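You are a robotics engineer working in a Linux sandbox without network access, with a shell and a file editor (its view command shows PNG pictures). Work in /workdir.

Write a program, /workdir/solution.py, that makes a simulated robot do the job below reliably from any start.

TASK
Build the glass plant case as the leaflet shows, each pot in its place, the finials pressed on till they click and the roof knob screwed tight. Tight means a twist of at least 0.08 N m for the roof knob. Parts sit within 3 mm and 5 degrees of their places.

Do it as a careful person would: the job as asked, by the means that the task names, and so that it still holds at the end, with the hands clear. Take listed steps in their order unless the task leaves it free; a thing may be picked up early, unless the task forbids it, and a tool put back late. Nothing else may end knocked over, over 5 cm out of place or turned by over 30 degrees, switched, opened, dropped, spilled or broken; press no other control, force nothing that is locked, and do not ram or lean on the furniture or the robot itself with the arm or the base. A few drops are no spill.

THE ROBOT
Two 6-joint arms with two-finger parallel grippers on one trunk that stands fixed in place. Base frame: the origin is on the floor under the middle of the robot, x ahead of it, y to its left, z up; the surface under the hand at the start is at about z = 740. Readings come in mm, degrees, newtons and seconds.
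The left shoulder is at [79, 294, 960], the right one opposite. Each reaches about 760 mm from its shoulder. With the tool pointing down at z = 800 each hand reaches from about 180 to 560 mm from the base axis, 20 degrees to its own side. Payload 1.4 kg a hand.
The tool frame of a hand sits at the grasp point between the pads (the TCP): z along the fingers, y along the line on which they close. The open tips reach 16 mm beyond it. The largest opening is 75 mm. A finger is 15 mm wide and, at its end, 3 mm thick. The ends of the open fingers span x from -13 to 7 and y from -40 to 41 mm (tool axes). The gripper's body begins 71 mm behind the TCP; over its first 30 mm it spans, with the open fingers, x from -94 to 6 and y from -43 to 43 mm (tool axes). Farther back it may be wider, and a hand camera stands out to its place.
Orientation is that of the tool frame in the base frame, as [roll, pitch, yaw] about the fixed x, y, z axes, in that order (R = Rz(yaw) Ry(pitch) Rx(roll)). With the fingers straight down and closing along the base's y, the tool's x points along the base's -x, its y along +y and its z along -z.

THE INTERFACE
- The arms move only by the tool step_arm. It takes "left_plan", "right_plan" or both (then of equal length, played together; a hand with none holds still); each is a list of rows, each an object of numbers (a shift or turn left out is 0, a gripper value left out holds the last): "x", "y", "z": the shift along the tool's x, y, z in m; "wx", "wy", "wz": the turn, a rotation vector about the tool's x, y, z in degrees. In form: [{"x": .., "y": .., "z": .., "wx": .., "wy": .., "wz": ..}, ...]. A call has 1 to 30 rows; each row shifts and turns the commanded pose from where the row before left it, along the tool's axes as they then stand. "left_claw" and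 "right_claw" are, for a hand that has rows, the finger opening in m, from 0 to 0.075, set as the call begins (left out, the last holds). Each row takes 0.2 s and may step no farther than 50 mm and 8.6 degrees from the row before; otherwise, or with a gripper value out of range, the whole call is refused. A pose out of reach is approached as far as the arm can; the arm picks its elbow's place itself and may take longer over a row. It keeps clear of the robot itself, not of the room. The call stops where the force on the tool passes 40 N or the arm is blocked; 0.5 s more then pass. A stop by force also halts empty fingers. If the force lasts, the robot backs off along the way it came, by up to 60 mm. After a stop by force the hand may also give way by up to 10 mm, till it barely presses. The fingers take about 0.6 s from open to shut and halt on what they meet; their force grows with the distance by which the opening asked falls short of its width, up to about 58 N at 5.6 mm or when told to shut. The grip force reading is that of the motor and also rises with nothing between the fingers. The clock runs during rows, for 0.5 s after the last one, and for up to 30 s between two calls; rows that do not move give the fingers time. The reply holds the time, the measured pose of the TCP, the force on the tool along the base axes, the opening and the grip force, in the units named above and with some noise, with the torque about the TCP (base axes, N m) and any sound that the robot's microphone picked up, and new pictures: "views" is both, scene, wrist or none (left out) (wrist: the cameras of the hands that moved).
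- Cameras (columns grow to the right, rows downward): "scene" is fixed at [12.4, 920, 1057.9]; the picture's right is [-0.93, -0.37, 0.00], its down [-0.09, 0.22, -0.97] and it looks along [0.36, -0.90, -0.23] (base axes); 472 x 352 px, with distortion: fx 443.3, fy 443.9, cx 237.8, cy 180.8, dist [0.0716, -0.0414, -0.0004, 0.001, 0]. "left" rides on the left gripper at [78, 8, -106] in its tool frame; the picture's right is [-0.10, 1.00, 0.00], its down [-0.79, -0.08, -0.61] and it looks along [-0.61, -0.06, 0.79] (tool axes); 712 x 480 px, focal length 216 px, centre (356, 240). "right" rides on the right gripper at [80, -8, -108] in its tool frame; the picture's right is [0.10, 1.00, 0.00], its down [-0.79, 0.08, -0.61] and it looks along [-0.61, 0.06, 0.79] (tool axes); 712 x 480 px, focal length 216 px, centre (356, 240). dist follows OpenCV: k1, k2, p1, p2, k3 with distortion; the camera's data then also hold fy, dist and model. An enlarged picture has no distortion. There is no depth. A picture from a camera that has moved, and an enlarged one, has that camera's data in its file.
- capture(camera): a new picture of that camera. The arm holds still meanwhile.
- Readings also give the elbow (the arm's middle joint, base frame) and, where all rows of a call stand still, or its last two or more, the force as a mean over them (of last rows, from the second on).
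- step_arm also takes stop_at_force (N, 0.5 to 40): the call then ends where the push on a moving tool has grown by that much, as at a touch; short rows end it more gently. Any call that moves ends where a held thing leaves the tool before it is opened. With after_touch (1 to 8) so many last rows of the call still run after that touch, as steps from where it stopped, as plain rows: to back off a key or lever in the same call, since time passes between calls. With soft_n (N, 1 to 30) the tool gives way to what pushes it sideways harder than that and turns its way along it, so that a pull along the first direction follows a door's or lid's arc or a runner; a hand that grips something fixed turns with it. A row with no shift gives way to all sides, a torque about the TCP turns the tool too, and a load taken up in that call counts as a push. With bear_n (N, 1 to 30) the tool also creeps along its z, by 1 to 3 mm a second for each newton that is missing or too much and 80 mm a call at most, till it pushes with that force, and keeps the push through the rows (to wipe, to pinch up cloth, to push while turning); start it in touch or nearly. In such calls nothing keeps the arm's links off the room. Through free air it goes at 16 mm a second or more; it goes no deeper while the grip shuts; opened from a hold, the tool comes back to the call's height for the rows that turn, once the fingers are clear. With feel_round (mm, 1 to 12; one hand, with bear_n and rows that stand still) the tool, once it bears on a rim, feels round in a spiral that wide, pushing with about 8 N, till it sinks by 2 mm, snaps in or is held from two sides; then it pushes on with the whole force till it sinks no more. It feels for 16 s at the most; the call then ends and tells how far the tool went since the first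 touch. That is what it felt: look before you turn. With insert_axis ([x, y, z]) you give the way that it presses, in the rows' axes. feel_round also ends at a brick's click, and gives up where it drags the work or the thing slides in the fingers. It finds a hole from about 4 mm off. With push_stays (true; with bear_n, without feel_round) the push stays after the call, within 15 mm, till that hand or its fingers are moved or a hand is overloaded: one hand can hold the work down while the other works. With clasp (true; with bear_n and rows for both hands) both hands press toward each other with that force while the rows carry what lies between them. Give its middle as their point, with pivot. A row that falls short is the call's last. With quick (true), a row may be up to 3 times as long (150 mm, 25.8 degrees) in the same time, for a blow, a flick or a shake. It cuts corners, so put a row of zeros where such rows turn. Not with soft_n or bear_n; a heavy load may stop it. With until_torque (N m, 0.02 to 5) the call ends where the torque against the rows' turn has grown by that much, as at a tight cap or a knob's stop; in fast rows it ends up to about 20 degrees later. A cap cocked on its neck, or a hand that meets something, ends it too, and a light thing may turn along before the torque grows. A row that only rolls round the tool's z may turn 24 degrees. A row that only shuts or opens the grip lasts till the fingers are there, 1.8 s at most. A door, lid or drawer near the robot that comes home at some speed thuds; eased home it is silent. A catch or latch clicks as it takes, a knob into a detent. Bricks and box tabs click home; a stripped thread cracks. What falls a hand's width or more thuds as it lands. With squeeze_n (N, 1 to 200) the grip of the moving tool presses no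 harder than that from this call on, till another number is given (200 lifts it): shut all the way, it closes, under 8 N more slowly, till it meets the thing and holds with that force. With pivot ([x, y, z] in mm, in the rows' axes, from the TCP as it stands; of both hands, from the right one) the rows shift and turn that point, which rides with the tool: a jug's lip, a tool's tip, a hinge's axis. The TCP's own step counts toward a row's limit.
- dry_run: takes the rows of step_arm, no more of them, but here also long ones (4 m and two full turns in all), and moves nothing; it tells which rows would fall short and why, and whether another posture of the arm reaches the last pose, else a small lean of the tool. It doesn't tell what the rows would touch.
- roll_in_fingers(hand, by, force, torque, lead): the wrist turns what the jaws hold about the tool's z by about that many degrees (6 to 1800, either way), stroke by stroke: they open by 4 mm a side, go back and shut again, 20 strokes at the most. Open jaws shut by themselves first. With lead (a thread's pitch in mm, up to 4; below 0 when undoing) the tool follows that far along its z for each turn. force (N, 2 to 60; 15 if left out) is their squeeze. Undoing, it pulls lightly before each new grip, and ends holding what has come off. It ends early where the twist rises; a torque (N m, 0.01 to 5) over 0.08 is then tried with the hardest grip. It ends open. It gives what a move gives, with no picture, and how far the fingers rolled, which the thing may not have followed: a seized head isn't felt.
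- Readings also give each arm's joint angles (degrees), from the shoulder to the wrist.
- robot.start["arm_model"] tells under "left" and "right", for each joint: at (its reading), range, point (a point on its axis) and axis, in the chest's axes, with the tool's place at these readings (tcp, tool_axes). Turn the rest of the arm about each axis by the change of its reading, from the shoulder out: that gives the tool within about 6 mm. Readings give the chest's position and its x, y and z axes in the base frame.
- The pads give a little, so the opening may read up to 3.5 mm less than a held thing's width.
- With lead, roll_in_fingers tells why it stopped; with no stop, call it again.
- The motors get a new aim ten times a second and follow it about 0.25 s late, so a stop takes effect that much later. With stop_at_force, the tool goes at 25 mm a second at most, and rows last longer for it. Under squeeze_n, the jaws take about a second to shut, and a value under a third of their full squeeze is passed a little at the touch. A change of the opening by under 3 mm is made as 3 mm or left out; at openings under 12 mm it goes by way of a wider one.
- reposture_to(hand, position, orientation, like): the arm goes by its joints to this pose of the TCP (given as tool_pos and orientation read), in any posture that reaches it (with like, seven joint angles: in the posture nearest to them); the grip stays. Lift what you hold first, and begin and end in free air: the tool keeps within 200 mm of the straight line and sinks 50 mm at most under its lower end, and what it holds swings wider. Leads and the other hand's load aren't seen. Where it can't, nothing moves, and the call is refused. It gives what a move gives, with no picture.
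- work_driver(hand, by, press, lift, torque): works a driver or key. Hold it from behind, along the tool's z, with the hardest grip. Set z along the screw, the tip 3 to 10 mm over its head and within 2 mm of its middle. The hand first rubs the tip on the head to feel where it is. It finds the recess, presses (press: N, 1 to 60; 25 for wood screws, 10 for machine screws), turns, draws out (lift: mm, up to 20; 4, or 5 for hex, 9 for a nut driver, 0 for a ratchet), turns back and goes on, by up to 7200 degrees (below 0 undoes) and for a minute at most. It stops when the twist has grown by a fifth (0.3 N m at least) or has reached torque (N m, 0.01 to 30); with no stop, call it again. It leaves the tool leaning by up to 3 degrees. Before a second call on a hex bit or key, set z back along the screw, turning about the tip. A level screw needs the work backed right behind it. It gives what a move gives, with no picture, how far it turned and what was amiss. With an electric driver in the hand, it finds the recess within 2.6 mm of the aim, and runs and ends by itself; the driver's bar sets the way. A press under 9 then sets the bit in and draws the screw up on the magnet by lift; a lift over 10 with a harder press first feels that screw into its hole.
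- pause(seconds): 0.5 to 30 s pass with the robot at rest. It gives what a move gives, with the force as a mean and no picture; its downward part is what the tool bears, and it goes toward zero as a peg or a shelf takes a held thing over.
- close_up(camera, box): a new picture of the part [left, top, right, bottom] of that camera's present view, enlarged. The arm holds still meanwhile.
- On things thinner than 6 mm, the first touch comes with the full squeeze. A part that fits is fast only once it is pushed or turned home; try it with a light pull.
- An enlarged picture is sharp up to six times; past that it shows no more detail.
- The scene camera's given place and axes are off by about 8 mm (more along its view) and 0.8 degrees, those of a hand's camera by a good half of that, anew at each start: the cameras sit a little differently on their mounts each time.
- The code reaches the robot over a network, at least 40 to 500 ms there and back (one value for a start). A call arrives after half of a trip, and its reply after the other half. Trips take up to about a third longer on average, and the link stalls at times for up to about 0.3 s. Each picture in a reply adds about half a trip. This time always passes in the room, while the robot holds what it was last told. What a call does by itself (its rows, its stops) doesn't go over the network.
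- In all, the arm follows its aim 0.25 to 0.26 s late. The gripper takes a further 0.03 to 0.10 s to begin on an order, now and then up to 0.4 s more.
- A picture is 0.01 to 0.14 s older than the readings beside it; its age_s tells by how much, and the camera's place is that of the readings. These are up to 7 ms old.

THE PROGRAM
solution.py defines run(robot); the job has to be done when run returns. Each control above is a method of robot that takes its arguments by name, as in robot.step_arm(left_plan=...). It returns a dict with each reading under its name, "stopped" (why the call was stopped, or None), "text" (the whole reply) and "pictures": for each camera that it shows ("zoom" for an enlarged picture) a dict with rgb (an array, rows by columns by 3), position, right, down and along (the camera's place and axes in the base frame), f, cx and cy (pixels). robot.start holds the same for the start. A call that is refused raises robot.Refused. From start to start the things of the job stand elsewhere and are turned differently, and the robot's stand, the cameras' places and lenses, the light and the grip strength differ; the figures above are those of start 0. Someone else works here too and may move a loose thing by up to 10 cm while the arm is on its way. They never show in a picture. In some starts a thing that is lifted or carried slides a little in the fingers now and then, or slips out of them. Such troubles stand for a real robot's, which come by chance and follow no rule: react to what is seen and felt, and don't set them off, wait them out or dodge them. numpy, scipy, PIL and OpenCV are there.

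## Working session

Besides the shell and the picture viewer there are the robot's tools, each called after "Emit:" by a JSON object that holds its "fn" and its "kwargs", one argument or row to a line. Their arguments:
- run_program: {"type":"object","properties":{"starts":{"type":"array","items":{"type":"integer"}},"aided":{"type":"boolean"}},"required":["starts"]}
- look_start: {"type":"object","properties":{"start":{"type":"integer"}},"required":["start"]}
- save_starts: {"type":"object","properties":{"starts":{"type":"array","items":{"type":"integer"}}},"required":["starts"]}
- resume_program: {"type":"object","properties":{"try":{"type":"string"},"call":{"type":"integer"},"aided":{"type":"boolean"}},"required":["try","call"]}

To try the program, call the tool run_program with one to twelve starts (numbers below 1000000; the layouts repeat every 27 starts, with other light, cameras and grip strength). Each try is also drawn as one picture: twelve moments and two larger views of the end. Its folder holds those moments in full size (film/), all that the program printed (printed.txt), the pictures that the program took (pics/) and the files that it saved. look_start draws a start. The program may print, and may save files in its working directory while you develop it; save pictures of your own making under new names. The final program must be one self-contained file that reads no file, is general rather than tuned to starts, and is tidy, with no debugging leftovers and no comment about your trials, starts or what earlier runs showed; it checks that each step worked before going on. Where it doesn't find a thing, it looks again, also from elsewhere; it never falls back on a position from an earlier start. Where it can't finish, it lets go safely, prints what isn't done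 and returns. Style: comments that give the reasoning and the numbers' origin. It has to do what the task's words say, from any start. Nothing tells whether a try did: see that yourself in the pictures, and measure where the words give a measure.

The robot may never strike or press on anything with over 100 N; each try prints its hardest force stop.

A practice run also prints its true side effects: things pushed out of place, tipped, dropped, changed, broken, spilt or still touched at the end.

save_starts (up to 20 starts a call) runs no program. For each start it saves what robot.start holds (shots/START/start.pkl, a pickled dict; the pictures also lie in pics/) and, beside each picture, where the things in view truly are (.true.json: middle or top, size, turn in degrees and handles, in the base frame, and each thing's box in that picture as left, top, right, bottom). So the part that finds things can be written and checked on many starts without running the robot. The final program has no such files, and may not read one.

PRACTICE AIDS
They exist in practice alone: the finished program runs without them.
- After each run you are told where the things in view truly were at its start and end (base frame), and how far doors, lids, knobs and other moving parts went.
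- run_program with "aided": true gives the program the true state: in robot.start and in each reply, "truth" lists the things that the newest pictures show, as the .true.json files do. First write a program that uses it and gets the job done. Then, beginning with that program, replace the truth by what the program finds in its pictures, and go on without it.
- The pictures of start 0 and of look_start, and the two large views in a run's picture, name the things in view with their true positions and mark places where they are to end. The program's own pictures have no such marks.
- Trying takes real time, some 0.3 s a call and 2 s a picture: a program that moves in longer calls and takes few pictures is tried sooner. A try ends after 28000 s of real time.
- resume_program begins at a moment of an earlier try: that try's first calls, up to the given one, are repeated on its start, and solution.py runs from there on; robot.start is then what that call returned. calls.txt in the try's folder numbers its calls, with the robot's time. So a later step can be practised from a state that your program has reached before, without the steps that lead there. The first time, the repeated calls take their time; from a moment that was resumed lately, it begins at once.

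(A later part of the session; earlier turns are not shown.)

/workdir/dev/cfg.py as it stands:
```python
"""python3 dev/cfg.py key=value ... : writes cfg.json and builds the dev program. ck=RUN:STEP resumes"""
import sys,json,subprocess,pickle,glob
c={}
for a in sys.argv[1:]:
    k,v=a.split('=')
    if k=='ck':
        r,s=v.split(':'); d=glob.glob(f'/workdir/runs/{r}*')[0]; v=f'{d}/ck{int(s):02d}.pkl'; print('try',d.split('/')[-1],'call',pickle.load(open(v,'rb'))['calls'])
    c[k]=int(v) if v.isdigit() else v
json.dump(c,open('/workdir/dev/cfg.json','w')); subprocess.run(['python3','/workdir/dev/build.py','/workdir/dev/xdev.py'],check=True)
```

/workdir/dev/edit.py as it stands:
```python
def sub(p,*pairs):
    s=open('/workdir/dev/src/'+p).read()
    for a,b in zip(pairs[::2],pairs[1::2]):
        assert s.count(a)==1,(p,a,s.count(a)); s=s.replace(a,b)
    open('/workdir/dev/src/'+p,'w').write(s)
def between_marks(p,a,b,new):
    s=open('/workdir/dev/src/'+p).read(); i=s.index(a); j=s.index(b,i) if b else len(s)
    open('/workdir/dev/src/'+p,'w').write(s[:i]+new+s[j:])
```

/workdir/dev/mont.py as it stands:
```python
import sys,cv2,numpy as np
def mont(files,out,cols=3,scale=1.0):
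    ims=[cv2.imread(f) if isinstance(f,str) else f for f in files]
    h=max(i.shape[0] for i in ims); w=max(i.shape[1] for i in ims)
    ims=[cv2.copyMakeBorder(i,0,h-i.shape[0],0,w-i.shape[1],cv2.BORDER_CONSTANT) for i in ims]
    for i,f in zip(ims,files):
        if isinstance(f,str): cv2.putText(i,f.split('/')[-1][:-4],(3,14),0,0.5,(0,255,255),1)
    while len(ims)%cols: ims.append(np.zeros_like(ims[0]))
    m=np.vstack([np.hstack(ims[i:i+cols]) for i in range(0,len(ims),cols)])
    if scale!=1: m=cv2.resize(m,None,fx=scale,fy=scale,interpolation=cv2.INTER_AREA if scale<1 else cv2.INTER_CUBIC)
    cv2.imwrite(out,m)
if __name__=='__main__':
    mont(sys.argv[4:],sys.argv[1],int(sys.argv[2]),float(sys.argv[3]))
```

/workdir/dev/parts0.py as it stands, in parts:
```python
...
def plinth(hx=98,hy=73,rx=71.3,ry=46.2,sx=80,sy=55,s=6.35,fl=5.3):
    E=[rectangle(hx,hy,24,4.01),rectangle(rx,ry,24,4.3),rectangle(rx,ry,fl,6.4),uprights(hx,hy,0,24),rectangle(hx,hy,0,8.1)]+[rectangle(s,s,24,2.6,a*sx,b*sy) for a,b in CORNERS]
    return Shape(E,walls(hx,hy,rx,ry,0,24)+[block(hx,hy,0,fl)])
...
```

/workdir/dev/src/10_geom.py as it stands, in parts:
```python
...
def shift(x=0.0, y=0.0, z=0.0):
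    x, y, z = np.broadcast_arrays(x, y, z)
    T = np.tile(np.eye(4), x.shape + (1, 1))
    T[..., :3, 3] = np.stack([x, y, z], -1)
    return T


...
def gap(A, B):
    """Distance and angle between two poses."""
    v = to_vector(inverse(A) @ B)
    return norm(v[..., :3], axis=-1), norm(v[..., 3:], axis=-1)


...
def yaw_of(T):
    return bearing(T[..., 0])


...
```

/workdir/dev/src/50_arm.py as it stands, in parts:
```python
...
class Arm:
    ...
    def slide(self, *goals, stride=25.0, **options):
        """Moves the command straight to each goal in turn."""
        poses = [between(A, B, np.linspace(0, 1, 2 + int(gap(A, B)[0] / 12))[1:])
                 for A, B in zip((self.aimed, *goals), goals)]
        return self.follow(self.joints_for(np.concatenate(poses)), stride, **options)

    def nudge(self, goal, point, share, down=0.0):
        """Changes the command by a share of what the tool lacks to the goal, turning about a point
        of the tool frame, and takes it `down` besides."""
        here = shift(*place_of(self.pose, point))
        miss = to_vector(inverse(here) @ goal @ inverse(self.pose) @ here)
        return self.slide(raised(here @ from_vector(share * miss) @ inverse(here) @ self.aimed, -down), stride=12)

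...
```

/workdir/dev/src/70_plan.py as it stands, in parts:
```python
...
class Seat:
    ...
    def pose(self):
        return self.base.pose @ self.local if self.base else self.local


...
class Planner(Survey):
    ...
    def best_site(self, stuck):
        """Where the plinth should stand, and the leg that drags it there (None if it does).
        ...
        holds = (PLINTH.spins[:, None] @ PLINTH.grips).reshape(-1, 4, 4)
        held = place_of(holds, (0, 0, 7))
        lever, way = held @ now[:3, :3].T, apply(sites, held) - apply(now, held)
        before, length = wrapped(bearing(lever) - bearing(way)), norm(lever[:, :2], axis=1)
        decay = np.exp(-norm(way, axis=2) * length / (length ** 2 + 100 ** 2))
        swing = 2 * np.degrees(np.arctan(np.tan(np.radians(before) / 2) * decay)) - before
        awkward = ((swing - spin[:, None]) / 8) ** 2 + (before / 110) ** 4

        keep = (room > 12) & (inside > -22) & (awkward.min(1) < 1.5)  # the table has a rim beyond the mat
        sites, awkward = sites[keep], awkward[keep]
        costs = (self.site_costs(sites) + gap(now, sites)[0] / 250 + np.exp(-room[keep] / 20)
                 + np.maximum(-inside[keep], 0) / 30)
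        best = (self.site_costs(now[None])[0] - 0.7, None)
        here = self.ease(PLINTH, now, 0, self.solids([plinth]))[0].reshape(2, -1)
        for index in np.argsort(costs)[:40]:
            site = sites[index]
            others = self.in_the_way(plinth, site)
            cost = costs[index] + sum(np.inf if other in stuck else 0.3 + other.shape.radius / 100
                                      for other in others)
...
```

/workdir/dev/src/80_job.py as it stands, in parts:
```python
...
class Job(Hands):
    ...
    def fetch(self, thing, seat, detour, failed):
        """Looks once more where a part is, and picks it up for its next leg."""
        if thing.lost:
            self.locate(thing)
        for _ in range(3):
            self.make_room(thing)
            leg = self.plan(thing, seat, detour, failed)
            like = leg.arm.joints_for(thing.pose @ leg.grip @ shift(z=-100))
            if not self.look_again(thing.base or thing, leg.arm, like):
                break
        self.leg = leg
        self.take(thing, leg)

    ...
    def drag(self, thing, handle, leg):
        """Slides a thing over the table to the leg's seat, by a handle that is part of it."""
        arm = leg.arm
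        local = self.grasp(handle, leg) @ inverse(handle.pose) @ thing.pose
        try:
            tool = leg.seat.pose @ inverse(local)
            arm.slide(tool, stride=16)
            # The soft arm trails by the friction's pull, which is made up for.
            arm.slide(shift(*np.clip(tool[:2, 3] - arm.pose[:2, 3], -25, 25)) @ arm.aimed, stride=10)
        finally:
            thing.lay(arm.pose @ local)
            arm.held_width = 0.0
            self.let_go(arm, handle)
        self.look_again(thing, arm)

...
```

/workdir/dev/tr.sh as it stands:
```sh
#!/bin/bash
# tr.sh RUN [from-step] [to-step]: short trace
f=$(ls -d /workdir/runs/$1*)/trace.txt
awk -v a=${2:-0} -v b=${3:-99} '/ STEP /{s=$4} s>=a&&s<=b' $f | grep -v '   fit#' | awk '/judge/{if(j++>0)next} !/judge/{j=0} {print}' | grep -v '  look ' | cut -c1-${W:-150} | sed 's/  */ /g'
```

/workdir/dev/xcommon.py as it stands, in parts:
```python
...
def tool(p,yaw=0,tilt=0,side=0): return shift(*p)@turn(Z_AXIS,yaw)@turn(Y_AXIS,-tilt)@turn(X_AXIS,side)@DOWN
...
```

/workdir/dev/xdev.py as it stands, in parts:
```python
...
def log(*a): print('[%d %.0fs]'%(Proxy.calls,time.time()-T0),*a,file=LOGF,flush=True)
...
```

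View /tmp/m.png

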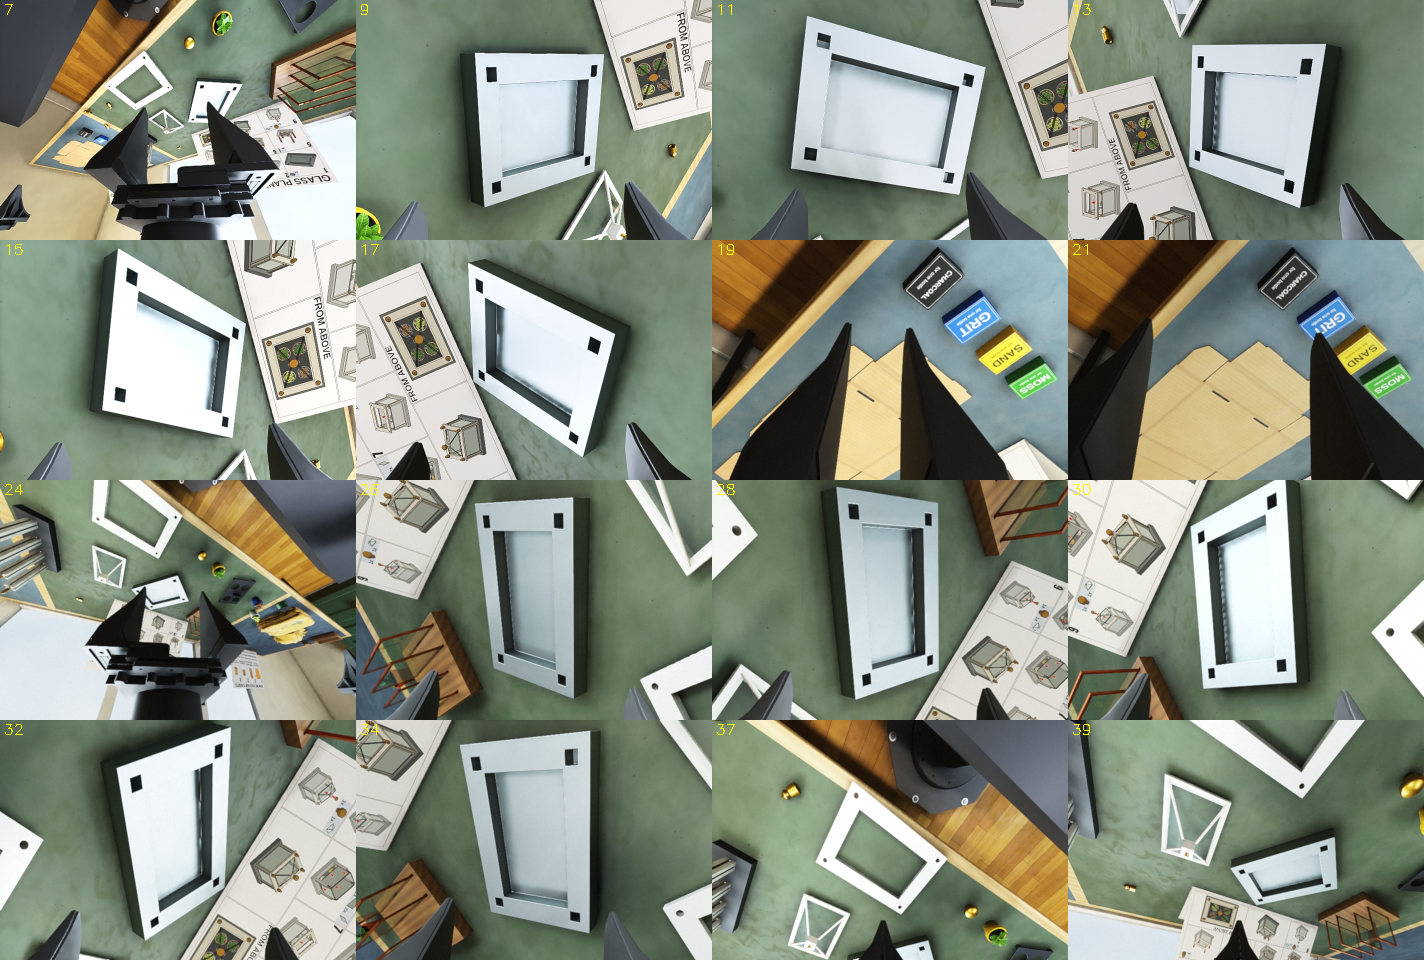

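```bash
cd /workdir/dev; cat > e1.py <<'EOF'
from edit import *
sub('80_job.py','''            arm.slide(shift(*np.clip(tool[:2, 3] - arm.pose[:2, 3], -25, 25)) @ arm.aimed, stride=10)
''','''            for _ in range(3):
                short = np.clip(tool[:2, 3] - arm.pose[:2, 3], -20, 20)
                if norm(short) < 5 or arm.slide(shift(*short) @ arm.aimed, stride=10):
                    break
''')
EOF
./py e1.py; cat > x1.py <<'EOF'
leg=job.best_site([job.rack,job.stand,job.easel])
job.drag(job.plinth,job.plinth,leg)
log('plinth',job.plinth.pose[:3,3],yaw_of(job.plinth.pose),'goal',leg.seat.pose[:3,3],yaw_of(leg.seat.pose))
EOF
cd ..; python3 dev/cfg.py ck=037:2 moves=1 extra=/workdir/dev/x1.py
```

```text
try 037_start31 call 186
```

Emit:
{"fn": "resume_program", "kwargs": {
  "try": "037_start31",
  "call": 186
}}

```text
start 31: the program ran to its end; ended at 412 s after 12 calls; force stops 0; side effects: none; picture: runs/038_start31/film.png
truly, at the start (base frame, mm): case plinth middle [537.0, 69.0, 752.0], turned -41.0 degrees; pot grid middle [377.0, 344.0, 758.0], turned 21.0 degrees; orange thumb pot middle [645.0, 505.0, 773.0], turned 19.0 degrees; blue thumb pot middle [361.0, 463.0, 773.0], turned -173.0 degrees; yellow thumb pot middle [324.0, 181.0, 773.0], turned 20.0 degrees; white thumb pot middle [429.0, 549.0, 773.0], turned -4.0 degrees; corner post middle [456.0, -308.0, 819.0], turned -94.0 degrees; corner post middle [501.0, -312.0, 819.0], turned -94.0 degrees; corner post middle [547.0, -315.0, 819.0], turned -94.0 degrees; corner post middle [593.0, -318.0, 819.0], turned -94.0 degrees; short pane middle [531.0, 361.0, 799.0], turned -96.0 degrees; short pane middle [566.0, 358.0, 799.0], turned -96.0 degrees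; long pane middle [602.0, 354.0, 799.0], turned -96.0 degrees; long pane middle [638.0, 350.0, 799.0], turned -96.0 degrees; top frame middle [324.0, -92.0, 745.0], turned -94.0 degrees; glazed roof middle [523.0, -139.0, 775.0], turned 2.0 degrees
truly, at the end (base frame, mm): case plinth middle [390.0, 97.0, 752.0], turned -6.0 degrees; pot grid middle [377.0, 344.0, 758.0], turned 21.0 degrees; orange thumb pot middle [645.0, 505.0, 773.0], turned 19.0 degrees; blue thumb pot middle [361.0, 463.0, 773.0], turned -173.0 degrees; yellow thumb pot middle [295.0, 403.0, 773.0], turned 70.0 degrees; white thumb pot middle [429.0, 549.0, 773.0], turned -4.0 degrees; corner post middle [456.0, -308.0, 819.0], turned -94.0 degrees; corner post middle [501.0, -312.0, 819.0], turned -94.0 degrees; corner post middle [547.0, -315.0, 819.0], turned -94.0 degrees; corner post middle [593.0, -318.0, 819.0], turned -94.0 degrees; short pane middle [531.0, 361.0, 799.0], turned -96.0 degrees; short pane middle [566.0, 358.0, 799.0], turned -96.0 degrees; long pane middle [602.0, 354.0, 799.0], turned -96.0 degrees; long pane middle [638.0, 350.0, 799.0], turned -96.0 degrees; top frame middle [324.0, -92.0, 745.0], turned -94.0 degrees; glazed roof middle [523.0, -139.0, 775.0], turned 2.0 degrees
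reached step 2 calls 198 real 396 cpu 7
```

```bash
cd /workdir; cut -c1-190 runs/038*/trace.txt | sed 's/  */ /g'
```

```text
[0 375s] begin 02:25:53
[186 375s] STEP 2 the grid
[186 380s] leg plinth left from [320. 133. 766.] lean 0 to [299. 149. 766.] lean 0 table
[187 383s] mv 6 at [320.01 134.05 789.06] lag [-0.47 1.06 -0.43] rot 0.1 F [-1.1 1.5 1.3] w 40.9 Tz -0.03
[188 384s] fit#1 plinth sh 0.93 n 362 su 1.0 d [-2.2 -0.96 -0.15 -0.05 0.09 -0.11] sd [0.08 0.08 0.13 0.07 0.1 0.05]
[189 385s] mv 4 at [317.77 131.87 765.37] lag [-0.61 -0.34 -0.06] rot 0.1 F [0.9 1.2 1.4] w 40.9 Tz -0.03
[190 386s] mv 1 at [317.97 131.87 765.07] lag [-0.41 -0.35 -0.36] rot 0.2 F [1.7 0. 2. ] w 26.9 Tz 0.05
[191 388s] mv 4 at [315.05 133.64 764.15] lag [ 15.83 -14.52 -1.27] rot 4.9 F [ 8. -3.3 0.4] w 28.1 Tz 0.27
[192 389s] mv 5 at [314.22 135.08 764.61] lag [ 30.82 -27.59 -0.81] rot 9.3 F [14. -8. -1.8] w 28.9 Tz 0.28
[193 390s] mv 4 at [303.65 141.92 765.38] lag [ 35.24 -33.83 -0.04] rot 11.2 F [12. -7.6 -0.1] w 29.0 Tz 0.25
[194 391s] mv 3 at [299.6 147.01 765.75] lag [ 35.61 -34.98 0.34] rot 11.3 F [11.1 -8.5 -0.6] w 28.9 Tz 0.21
[195 393s] mv 5 at [303.43 142.16 766.94] lag [ 3.4 -5.08 2.15] rot 1.3 F [ 3. -1.6 6.9] w 28.9 Tz 0.1
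[196 394s] mv 7 at [299.35 145.16 788.66] lag [-0.53 -0.82 -1.71] rot 0.1 F [ 0.8 -0.5 -0.8] w 38.0 Tz 0.01
[197 395s] mv 6 at [351.93 159.26 953.22] lag [ 0.01 -1.99 0.75] rot 0.4 F [-0.5 -0.1 -1.4] w 38.0 Tz -0.01
[198 396s] look [380. 105. 752.]
[198 396s] judge plinth 0.93 [387.69 99.01 739.97] None
[198 396s] plinth [387.69 99.05 740. ] 173.6172400408101 goal [380. 108. 740.] 174.06145941092865
```

```bash
cd /workdir/dev; cat > e1.py <<'EOF'
from edit import *
sub('80_job.py','''            # The soft arm trails by the friction's pull, which is made up for.
            for _ in range(3):
                short = np.clip(tool[:2, 3] - arm.pose[:2, 3], -20, 20)
                if norm(short) < 5 or arm.slide(shift(*short) @ arm.aimed, stride=10):
                    break
''','''            # The soft arm trails by up to 3 mm for each newton of friction, which is made up for.
            for _ in range(3):
                off = gap(tool, arm.pose)[0]
                if off < 5 or arm.nudge(tool, (0, 0, 0), min(0.9, 25 / off)):
                    break
''')
sub('70_plan.py','''        keep = (room > 12) & (inside > -22) & (awkward.min(1) < 1.5)  # the table has a rim beyond the mat
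''','''        keep = (room > 12) & (inside > -22) & (awkward.min(1) < 1.5)  # the table has a rim beyond the mat
        keep &= (gap(now, sites)[0] > 18) | (spin != 0)  # a drag is not more exact than that
''')
EOF
./py e1.py; ./py mock.py 12 2>&1 | tail -5; cd ..; python3 dev/cfg.py halt=10
```

```text
12 OK | sim 1165 pics 134 cpu 42 site [420.  84.] 109 rack 0 drags plin pane pane | gri1 pot4 kno2 pos4 pan4 fra1 fin7 roo2
```

Emit:
{"fn": "run_program", "kwargs": {
  "starts": [39]
}}

```text
start 39: the program ran to its end; ended at 1277 s after 771 calls; force stops 0; side effects: none; picture: runs/039_start39/film.png
truly, at the start (base frame, mm): case plinth middle [518.0, 95.0, 752.0], turned -36.0 degrees; pot grid middle [531.0, 540.0, 758.0], turned 105.0 degrees; orange thumb pot middle [349.0, 275.0, 773.0], turned -55.0 degrees; blue thumb pot middle [426.0, 321.0, 773.0], turned -62.0 degrees; yellow thumb pot middle [421.0, 390.0, 773.0], turned 174.0 degrees; white thumb pot middle [372.0, 498.0, 773.0], turned 0.0 degrees; corner post middle [451.0, -349.0, 819.0], turned -69.0 degrees; corner post middle [494.0, -332.0, 819.0], turned -69.0 degrees; corner post middle [537.0, -316.0, 819.0], turned -69.0 degrees; corner post middle [580.0, -299.0, 819.0], turned -69.0 degrees; short pane middle [577.0, 349.0, 799.0], turned -107.0 degrees; short pane middle [612.0, 339.0, 799.0], turned -107.0 degrees; long pane middle [646.0, 328.0, 799.0], turned -107.0 degrees; long pane middle [681.0, 318.0, 799.0], turned -107.0 degrees; top frame middle [542.0, -143.0, 745.0], turned 93.0 degrees; glazed roof middle [755.0, -252.0, 775.0], turned -38.0 degrees
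truly, at the end (base frame, mm): case plinth middle [434.0, 77.0, 752.0], turned -75.0 degrees; pot grid middle [434.0, 77.0, 764.0], turned 106.0 degrees; orange thumb pot middle [445.0, 118.0, 779.0], turned -94.0 degrees; blue thumb pot middle [465.0, 50.0, 779.0], turned -11.0 degrees; yellow thumb pot middle [404.0, 105.0, 779.0], turned -169.0 degrees; white thumb pot middle [422.0, 36.0, 779.0], turned -88.0 degrees; corner post middle [465.0, 169.0, 821.0], turned -75.0 degrees; corner post middle [359.0, 140.0, 821.0], turned -74.0 degrees; corner post middle [508.0, 15.0, 821.0], turned -75.0 degrees; corner post middle [402.0, -15.0, 821.0], turned -75.0 degrees; short pane middle [413.0, 155.0, 818.0], turned -165.0 degrees; short pane middle [456.0, 0.0, 818.0], turned -165.0 degrees; long pane middle [381.0, 62.0, 818.0], turned 105.0 degrees; long pane middle [487.0, 92.0, 818.0], turned 105.0 degrees; top frame middle [434.0, 77.0, 879.0], turned 105.0 degrees; glazed roof middle [434.0, 78.0, 912.0], turned -76.0 degrees
reached step 24 calls 771 real 1997 cpu 101
```

View /workdir/runs/039_start39/film.png

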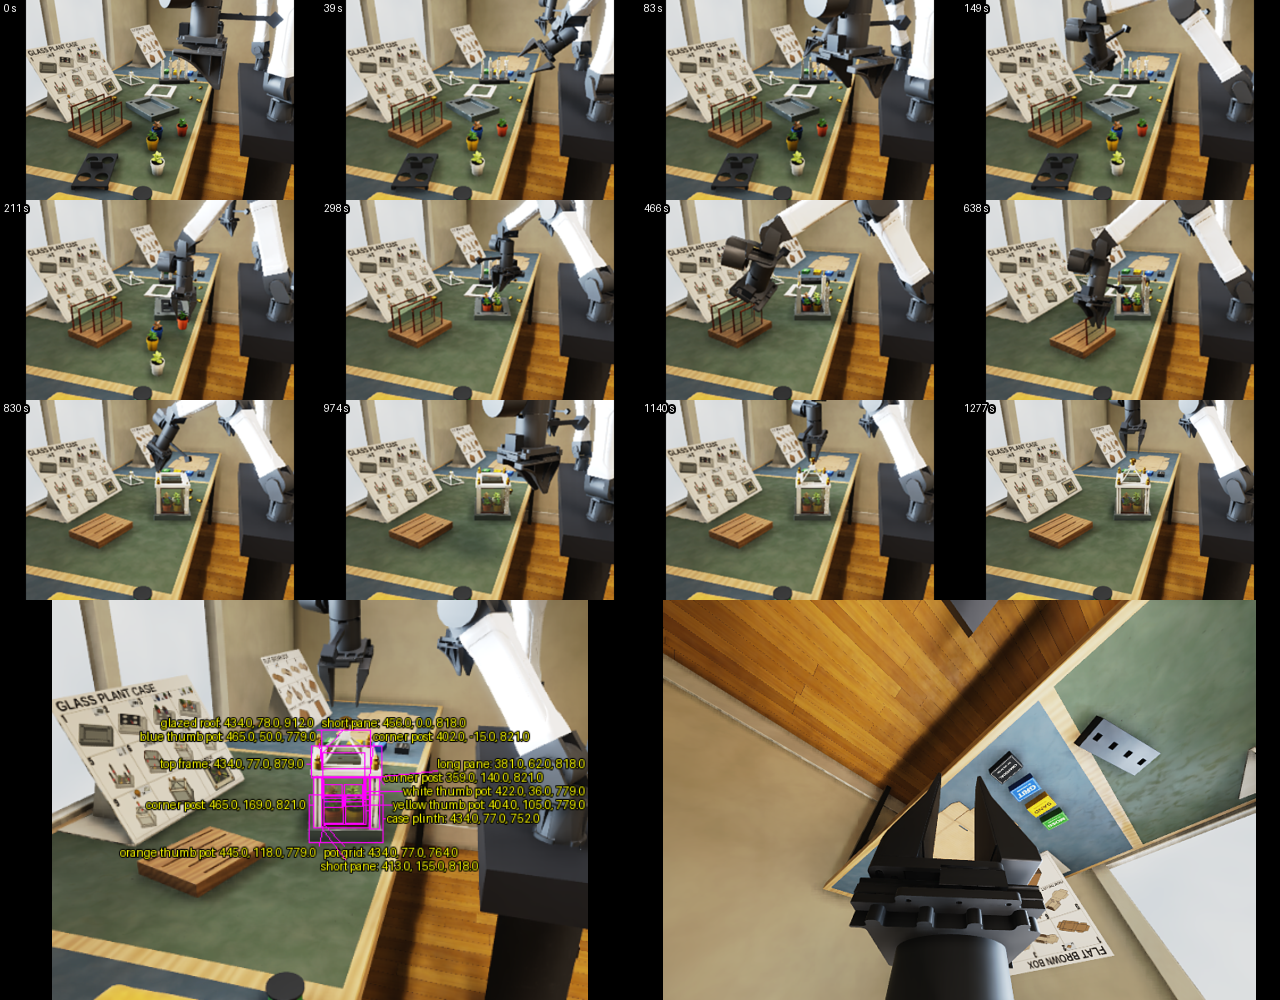

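```bash
cd /workdir; W=125 dev/tr.sh 039 | grep -v 'judge.* 0\.[6789]' | grep -v ' find ' | grep -v STEP
```

```text
[0 0s] begin 02:28:27
[61 124s] leg plinth left from [516. 28. 767.] lean 15 to [376. 28. 767.] lean 15 table
[75 170s] no leg
[75 170s] leg grid left from [523. 541. 774.] lean 15 to [426. 79. 780.] lean 15 plinth
[93 204s] lowered h -0.9 lag 4.8 F [ 2.7 -0.9 9.8]
[96 210s] leg orange pot left from [347. 277. 782.] lean 0 to [445. 122. 788.] lean 0 plinth
[112 235s] lowered h -1.0 lag 6.0 F [-0.2 -0.7 11.9]
[115 241s] leg blue pot left from [424. 326. 783.] lean 15 to [462. 53. 789.] lean 15 plinth
[130 270s] lowered h -1.3 lag 5.3 F [-5.2 2.3 6. ]
[133 275s] leg yellow pot left from [415. 395. 783.] lean 30 to [397. 111. 789.] lean 30 plinth
[149 305s] lowered h -1.2 lag 4.5 F [-5.3 3.2 17.5]
[152 311s] leg white pot left from [370. 502. 782.] lean 0 to [422. 40. 788.] lean 0 plinth
[167 340s] lowered h -0.5 lag 6.3 F [-0.7 -1.1 9. ]
[170 349s] leg knob left from [710. 66. 764.] lean 52 to [ 385. -147. 764.] lean 52 table
[183 373s] lowered h -0.0 lag 4.8 F [-1.6 3.4 4. ]
[185 376s] leg post right from [ 455. -344. 857.] lean 46 to [465. 173. 859.] lean 46 plinth
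[202 416s] lowered h -0.9 lag 3.7 F [-1.3 1.4 7.6]
[205 423s] leg post right from [ 496. -328. 857.] lean 24 to [359. 143. 859.] lean 24 plinth
[224 463s] lowered h -0.2 lag 3.6 F [0.3 2.1 7.3]
[227 468s] leg post right from [ 542. -311. 857.] lean 36 to [508. 19. 859.] lean 36 plinth
[244 503s] lowered h -0.5 lag 4.9 F [-0.4 0.5 9.5]
[247 508s] leg post right from [ 583. -294. 857.] lean 24 to [402. -11. 859.] lean 24 plinth
[262 537s] lowered h 16.5 lag 5.5 F [ 0.3 1.4 10.4]
[270 550s] lowered h 17.2 lag 4.7 F [-2.4 -1.1 9.8]
[277 562s] lowered h 16.6 lag 4.7 F [-0.1 2. 10.6]
[287 581s] lowered h 0.5 lag 5.8 F [-1.5 -0.4 12.3]
[306 616s] leg pane left from [578. 350. 819.] lean 25 to [486. 100. 838.] lean 25 plinth
[339 675s] lowered h -1.5 lag 4.1 F [ 2.8 -0.7 6.7]
[342 681s] leg pane left from [544. 359. 819.] lean 19 to [380. 70. 838.] lean 19 plinth
[370 736s] lowered h -1.2 lag 4.8 F [ 0.2 0.6 11. ]
[373 744s] leg pane left from [509. 370. 819.] lean 27 to [452. 3. 838.] lean 27 plinth
[404 800s] lowered h -2.0 lag 7.2 F [ 0.5 -0.9 9.8]
[420 831s] leg pane left from [573. 352. 819.] lean 27 to [408. 157. 838.] lean 27 plinth
[446 885s] lowered h -0.8 lag 5.1 F [-0.1 0.3 11.6]
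[449 894s] leg frame right from [ 544. -220. 758.] lean 15 to [452. 3. 892.] lean 15 plinth
[469 937s] lowered h -2.9 lag 2.8 F [4.1 4.1 6.7]
[472 946s] leg finial right from [ 354. -243. 759.] lean 15 to [454. 173. 899.] lean 75 plinth
[489 987s] lowered h 0.9 lag 7.4 F [0.4 1.2 3.8]
[491 995s] leg finial left from [462. 174. 904.] lean 15 to [462. 173. 904.] lean 15 plinth
[500 1021s] ! step_arm None ['heard: snap']
[502 1030s] leg finial right from [ 402. -384. 757.] lean 0 to [ 400. -222. 757.] lean 0 table
[514 1055s] lowered h 0.6 lag 7.7 F [ 1.1 -0.5 13.5]
[516 1059s] leg finial right from [ 400. -222. 759.] lean 15 to [508. 8. 899.] lean 75 plinth
[533 1102s] lowered h 0.3 lag 6.7 F [-3.2 -1.7 4.9]
[535 1112s] leg finial left from [503. 20. 904.] lean 30 to [505. 24. 904.] lean 30 plinth
[546 1145s] ! step_arm None ['heard: snap']
[548 1156s] leg finial right from [328. -49. 759.] lean 15 to [ 378. -232. 759.] lean 15 table
[562 1194s] lowered h 0.8 lag 5.1 F [-0.5 -1.6 9.3]
[564 1198s] leg finial left from [ 363. -221. 757.] lean 50 to [353. 136. 907.] lean 40 plinth
[582 1243s] lowered h 3.6 lag 7.3 F [-1.3 -2.9 5. ]
[584 1253s] leg finial left from [357. 144. 904.] lean 15 to [356. 143. 904.] lean 15 plinth
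[592 1272s] ! step_arm None ['heard: snap']
[594 1281s] leg finial right from [380. -75. 758.] lean 15 to [ 426. -242. 758.] lean 15 table
[606 1311s] lowered h 1.6 lag 6.7 F [-2.3 3. 11. ]
[608 1314s] leg finial right from [ 421. -248. 757.] lean 45 to [394. -6. 906.] lean 45 plinth
[610 1317s] judge finial 1.00 [ 439.86 -238.29 747.85] [0.52 0.38 0.11]
[625 1354s] lowered h 3.1 lag 4.9 F [-1.4 -1.2 2.5]
[627 1361s] leg finial left from [401. -9. 904.] lean 15 to [401. -9. 904.] lean 15 plinth
[637 1388s] ! step_arm None ['heard: snap']
[639 1397s] leg roof right from [ 746. -250. 803.] lean 58 to [ 585. -140. 803.] lean 58 table
[652 1421s] lowered h 2.2 lag 6.8 F [-2.4 -0.9 2.5]
[654 1424s] leg roof right from [ 591. -146. 805.] lean 44 to [425. 78. 942.] lean 44 plinth
[656 1428s] leg roof right from [ 602. -146. 805.] lean 44 to [425. 78. 942.] lean 44 plinth
[687 1478s] lowered h -0.2 lag 3.4 F [0.3 1.7 5.2]
[690 1488s] leg knob left from [ 389. -147. 767.] lean 30 to [429. 78. 971.] lean 30 plinth
[708 1532s] lowered h -0.9 lag 6.8 F [ 2.3 -3.2 8.1]
[710 1535s] first turn from [ 37.03 27.91 72.06 66.52 119.08 65.16]
[711 1559s] first turn done, joints [ 24.37 36.87 57.92 83.65 60.64 -86.82] F [-1.8 0.6 4.1] Tz 0.03
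[713 1567s] ! step_arm None ['left hand out of reach, approached as far as the arm can: row 5 (row 5: joint 4 at its end (1
[768 1981s] ! step_arm stopped in row 15 (left hand): the torque grew by the amount asked; the commanded pose is now the me
```

```bash
cd /workdir; grep -E '^\[(24[7-9]|2[5-8][0-9]|290) ' runs/039*/trace.txt | sed 's/  */ /g' | cut -c1-150
```

```text
[247 508s] fit#40 post sh 0.89 n 206 su 1.8 d [-1.23 0.97 0.97 -0.07 -0.13 -0.38] sd [0.35 0.1 0.41 0.07 0.32 0.35]
[247 508s] STEP 11 the posts
[247 508s] leg post right from [ 583. -294. 857.] lean 24 to [402. -11. 859.] lean 24 plinth
[249 512s] look [ 519. -319. 751.]
[249 512s] judge post stand 0.86 [ 518.63 -318.69 740.4 ] None
[251 516s] fit#41 post sh 0.90 n 209 su 2.2 d [ 0.14 -2.65 2.79 -0.38 -0.07 -0.86] sd [0.39 0.1 0.66 0.06 0.27 0.36]
[258 530s] fit#42 post(held) sh 0.90 n 217 su 1.8 d [-0.87 1.59 -0.52 0.96 0.18 -0.31] sd [0.14 0.06 0.28 0.04 0.24 0.35]
[258 530s] fit#43 plinth sh 0.99 n 297 su 0.7 d [ 1.42 -0.53 0.7 0.01 -0.15 0.06] sd [0.08 0.13 0.2 0.09 0.12 0.06]
[262 537s] lowered h 16.5 lag 5.5 F [ 0.3 1.4 10.4]
[266 543s] fit#44 post(held) sh 0.91 n 233 su 0.5 d [ 0.04 -0.3 0.13 -0.07 -0.2 -0.09] sd [0.14 0.05 0.28 0.04 0.23 0.32]
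[266 543s] fit#45 plinth sh 0.98 n 291 su 0.7 d [-0.31 0.96 0.21 -0.04 -0.08 0.33] sd [0.08 0.14 0.2 0.1 0.11 0.06]
[270 550s] lowered h 17.2 lag 4.7 F [-2.4 -1.1 9.8]
[274 556s] fit#46 post(held) sh 0.92 n 265 su 0.9 d [-0.11 -0.29 0.07 -0.12 -0. -0.49] sd [0.15 0.04 0.27 0.04 0.21 0.2 ]
[274 557s] fit#47 plinth sh 0.99 n 300 su 0.7 d [ 1.2 -0.53 0.75 -0.05 -0.14 0.11] sd [0.07 0.13 0.19 0.09 0.12 0.06]
[277 562s] lowered h 16.6 lag 4.7 F [-0.1 2. 10.6]
[281 568s] fit#48 post(held) sh 0.91 n 265 su 0.2 d [ 0.18 -0.05 0.07 -0. -0.17 -0.07] sd [0.14 0.04 0.26 0.04 0.21 0.2 ]
[281 568s] fit#49 plinth sh 0.94 n 289 su 0.9 d [-0.62 0.3 -0.04 0.12 -0.08 0.42] sd [0.08 0.14 0.21 0.1 0.12 0.06]
[287 581s] lowered h 0.5 lag 5.8 F [-1.5 -0.4 12.3]
[290 586s] fit#50 post sh 0.92 n 214 su 1.9 d [ 0.58 0.28 1.6 -0.31 0.12 -0.04] sd [0.35 0.1 0.53 0.06 0.24 0.33]
[290 586s] STEP 12 the panes
```

```bash
cd /workdir/runs/039*; python3 ../../dev/mont.py /tmp/m.png 1 1 f046.jpg f047.jpg
```

```text
(no output)
```

View /tmp/m.png

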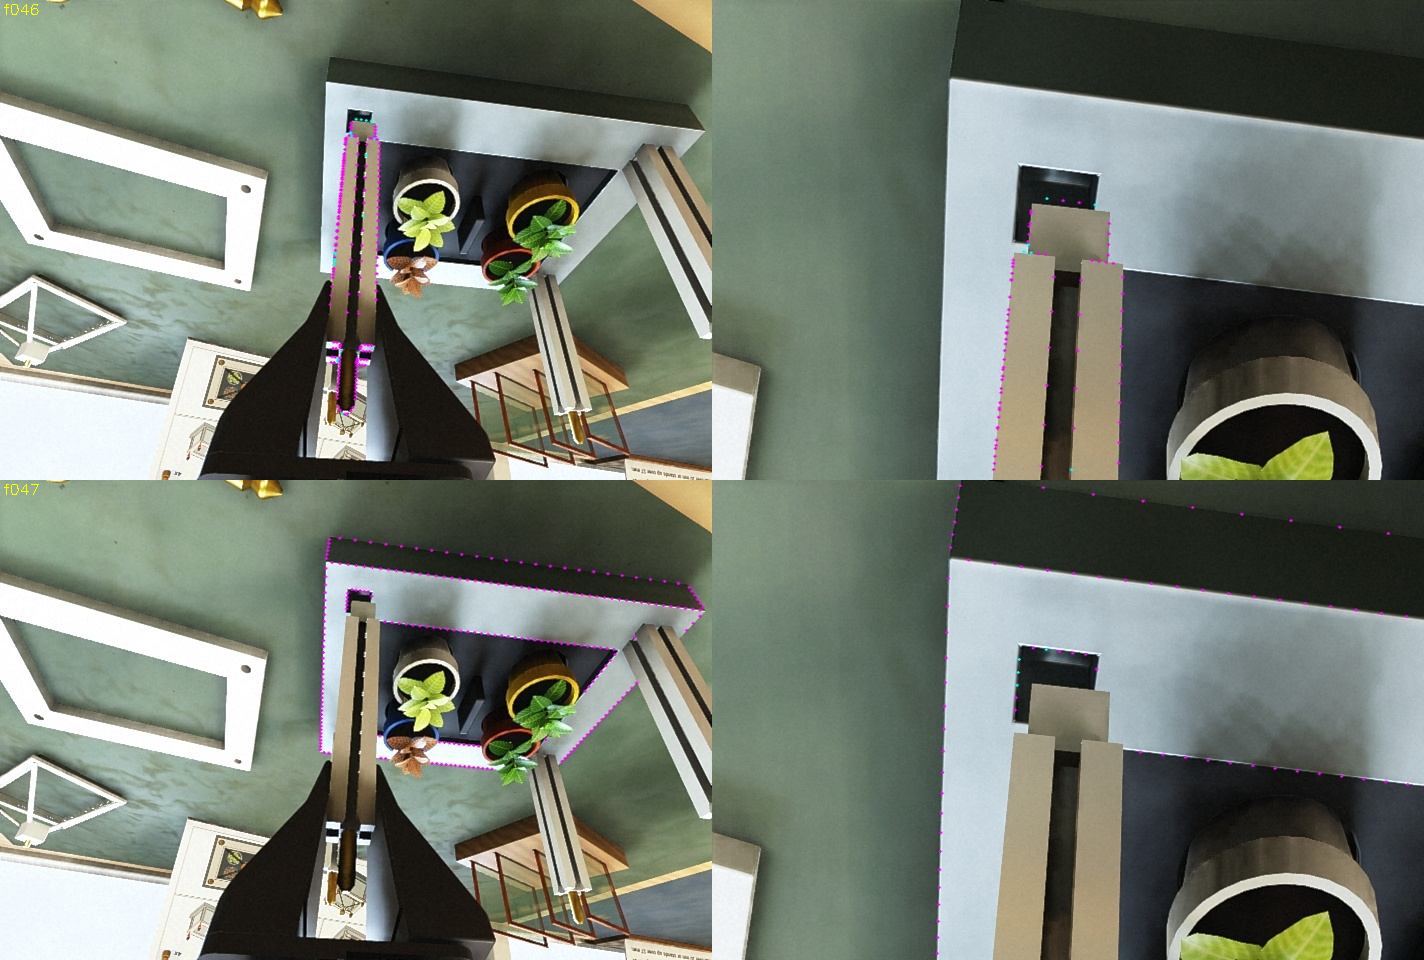

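Emit:
{"fn": "run_program", "kwargs": {
  "starts": [53]
}}

```text
start 53: the program ran to its end; ended at 2013 s after 1352 calls; force stops 0; side effects: none; picture: runs/040_start53/film.png
truly, at the start (base frame, mm): case plinth middle [506.0, 123.0, 752.0], turned -107.0 degrees; pot grid middle [326.0, 381.0, 758.0], turned -101.0 degrees; orange thumb pot middle [326.0, 217.0, 773.0], turned 149.0 degrees; blue thumb pot middle [520.0, 526.0, 773.0], turned -106.0 degrees; yellow thumb pot middle [372.0, 517.0, 773.0], turned 50.0 degrees; white thumb pot middle [751.0, 390.0, 773.0], turned 44.0 degrees; corner post middle [495.0, -191.0, 819.0], turned -87.0 degrees; corner post middle [541.0, -189.0, 819.0], turned -87.0 degrees; corner post middle [587.0, -187.0, 819.0], turned -87.0 degrees; corner post middle [632.0, -185.0, 819.0], turned -87.0 degrees; short pane middle [447.0, 349.0, 799.0], turned -77.0 degrees; short pane middle [482.0, 357.0, 799.0], turned -77.0 degrees; long pane middle [517.0, 365.0, 799.0], turned -77.0 degrees; long pane middle [552.0, 374.0, 799.0], turned -77.0 degrees; top frame middle [375.0, -103.0, 745.0], turned -89.0 degrees; glazed roof middle [560.0, -70.0, 775.0], turned -165.0 degrees
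truly, at the end (base frame, mm): case plinth middle [371.0, 106.0, 752.0], turned -95.0 degrees; pot grid middle [371.0, 106.0, 764.0], turned -95.0 degrees; orange thumb pot middle [397.0, 139.0, 779.0], turned -19.0 degrees; blue thumb pot middle [390.0, 69.0, 779.0], turned -157.0 degrees; yellow thumb pot middle [352.0, 143.0, 779.0], turned -69.0 degrees; white thumb pot middle [346.0, 71.0, 779.0], turned -94.0 degrees; corner post middle [433.0, 181.0, 821.0], turned -5.0 degrees; corner post middle [323.0, 191.0, 821.0], turned -5.0 degrees; corner post middle [419.0, 21.0, 821.0], turned -5.0 degrees; corner post middle [309.0, 31.0, 821.0], turned -5.0 degrees; short pane middle [379.0, 186.0, 818.0], turned -5.0 degrees; short pane middle [365.0, 26.0, 818.0], turned -5.0 degrees; long pane middle [316.0, 110.0, 818.0], turned -95.0 degrees; long pane middle [426.0, 102.0, 818.0], turned -95.0 degrees; top frame middle [371.0, 106.0, 879.0], turned -95.0 degrees; glazed roof middle [371.0, 107.0, 912.0], turned -95.0 degrees
step 23 the knob call 1352 Traceback (most recent call last):
  File "solution.py", line 2572, in run
    step()
    ~~~~^^
  File "solution.py", line 2423, in fit_knob
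    self.carry(self.knob, seat)
    ~~~~~~~~~~^^^^^^^^^^^^^^^^^
  File "solution.py", line 2292, in carry
    self.fetch(thing, seat, detour, failed)
    ~~~~~~~~~~^^^^^^^^^^^^^^^^^^^^^^^^^^^^^
  File "solution.py", line 2257, in fetch
    if not self.look_again(thing.base or thing, leg.arm, like):
           ~~~~~~~~~~~~~~~^^^^^^^^^^^^^^^^^^^^^^^^^^^^^^^^^^^^
  File "solution.py", line 1969, in look_again
    raise Trouble("the %s was not found" % thing.name)
<run_path>.Trouble: the knob was not found
```

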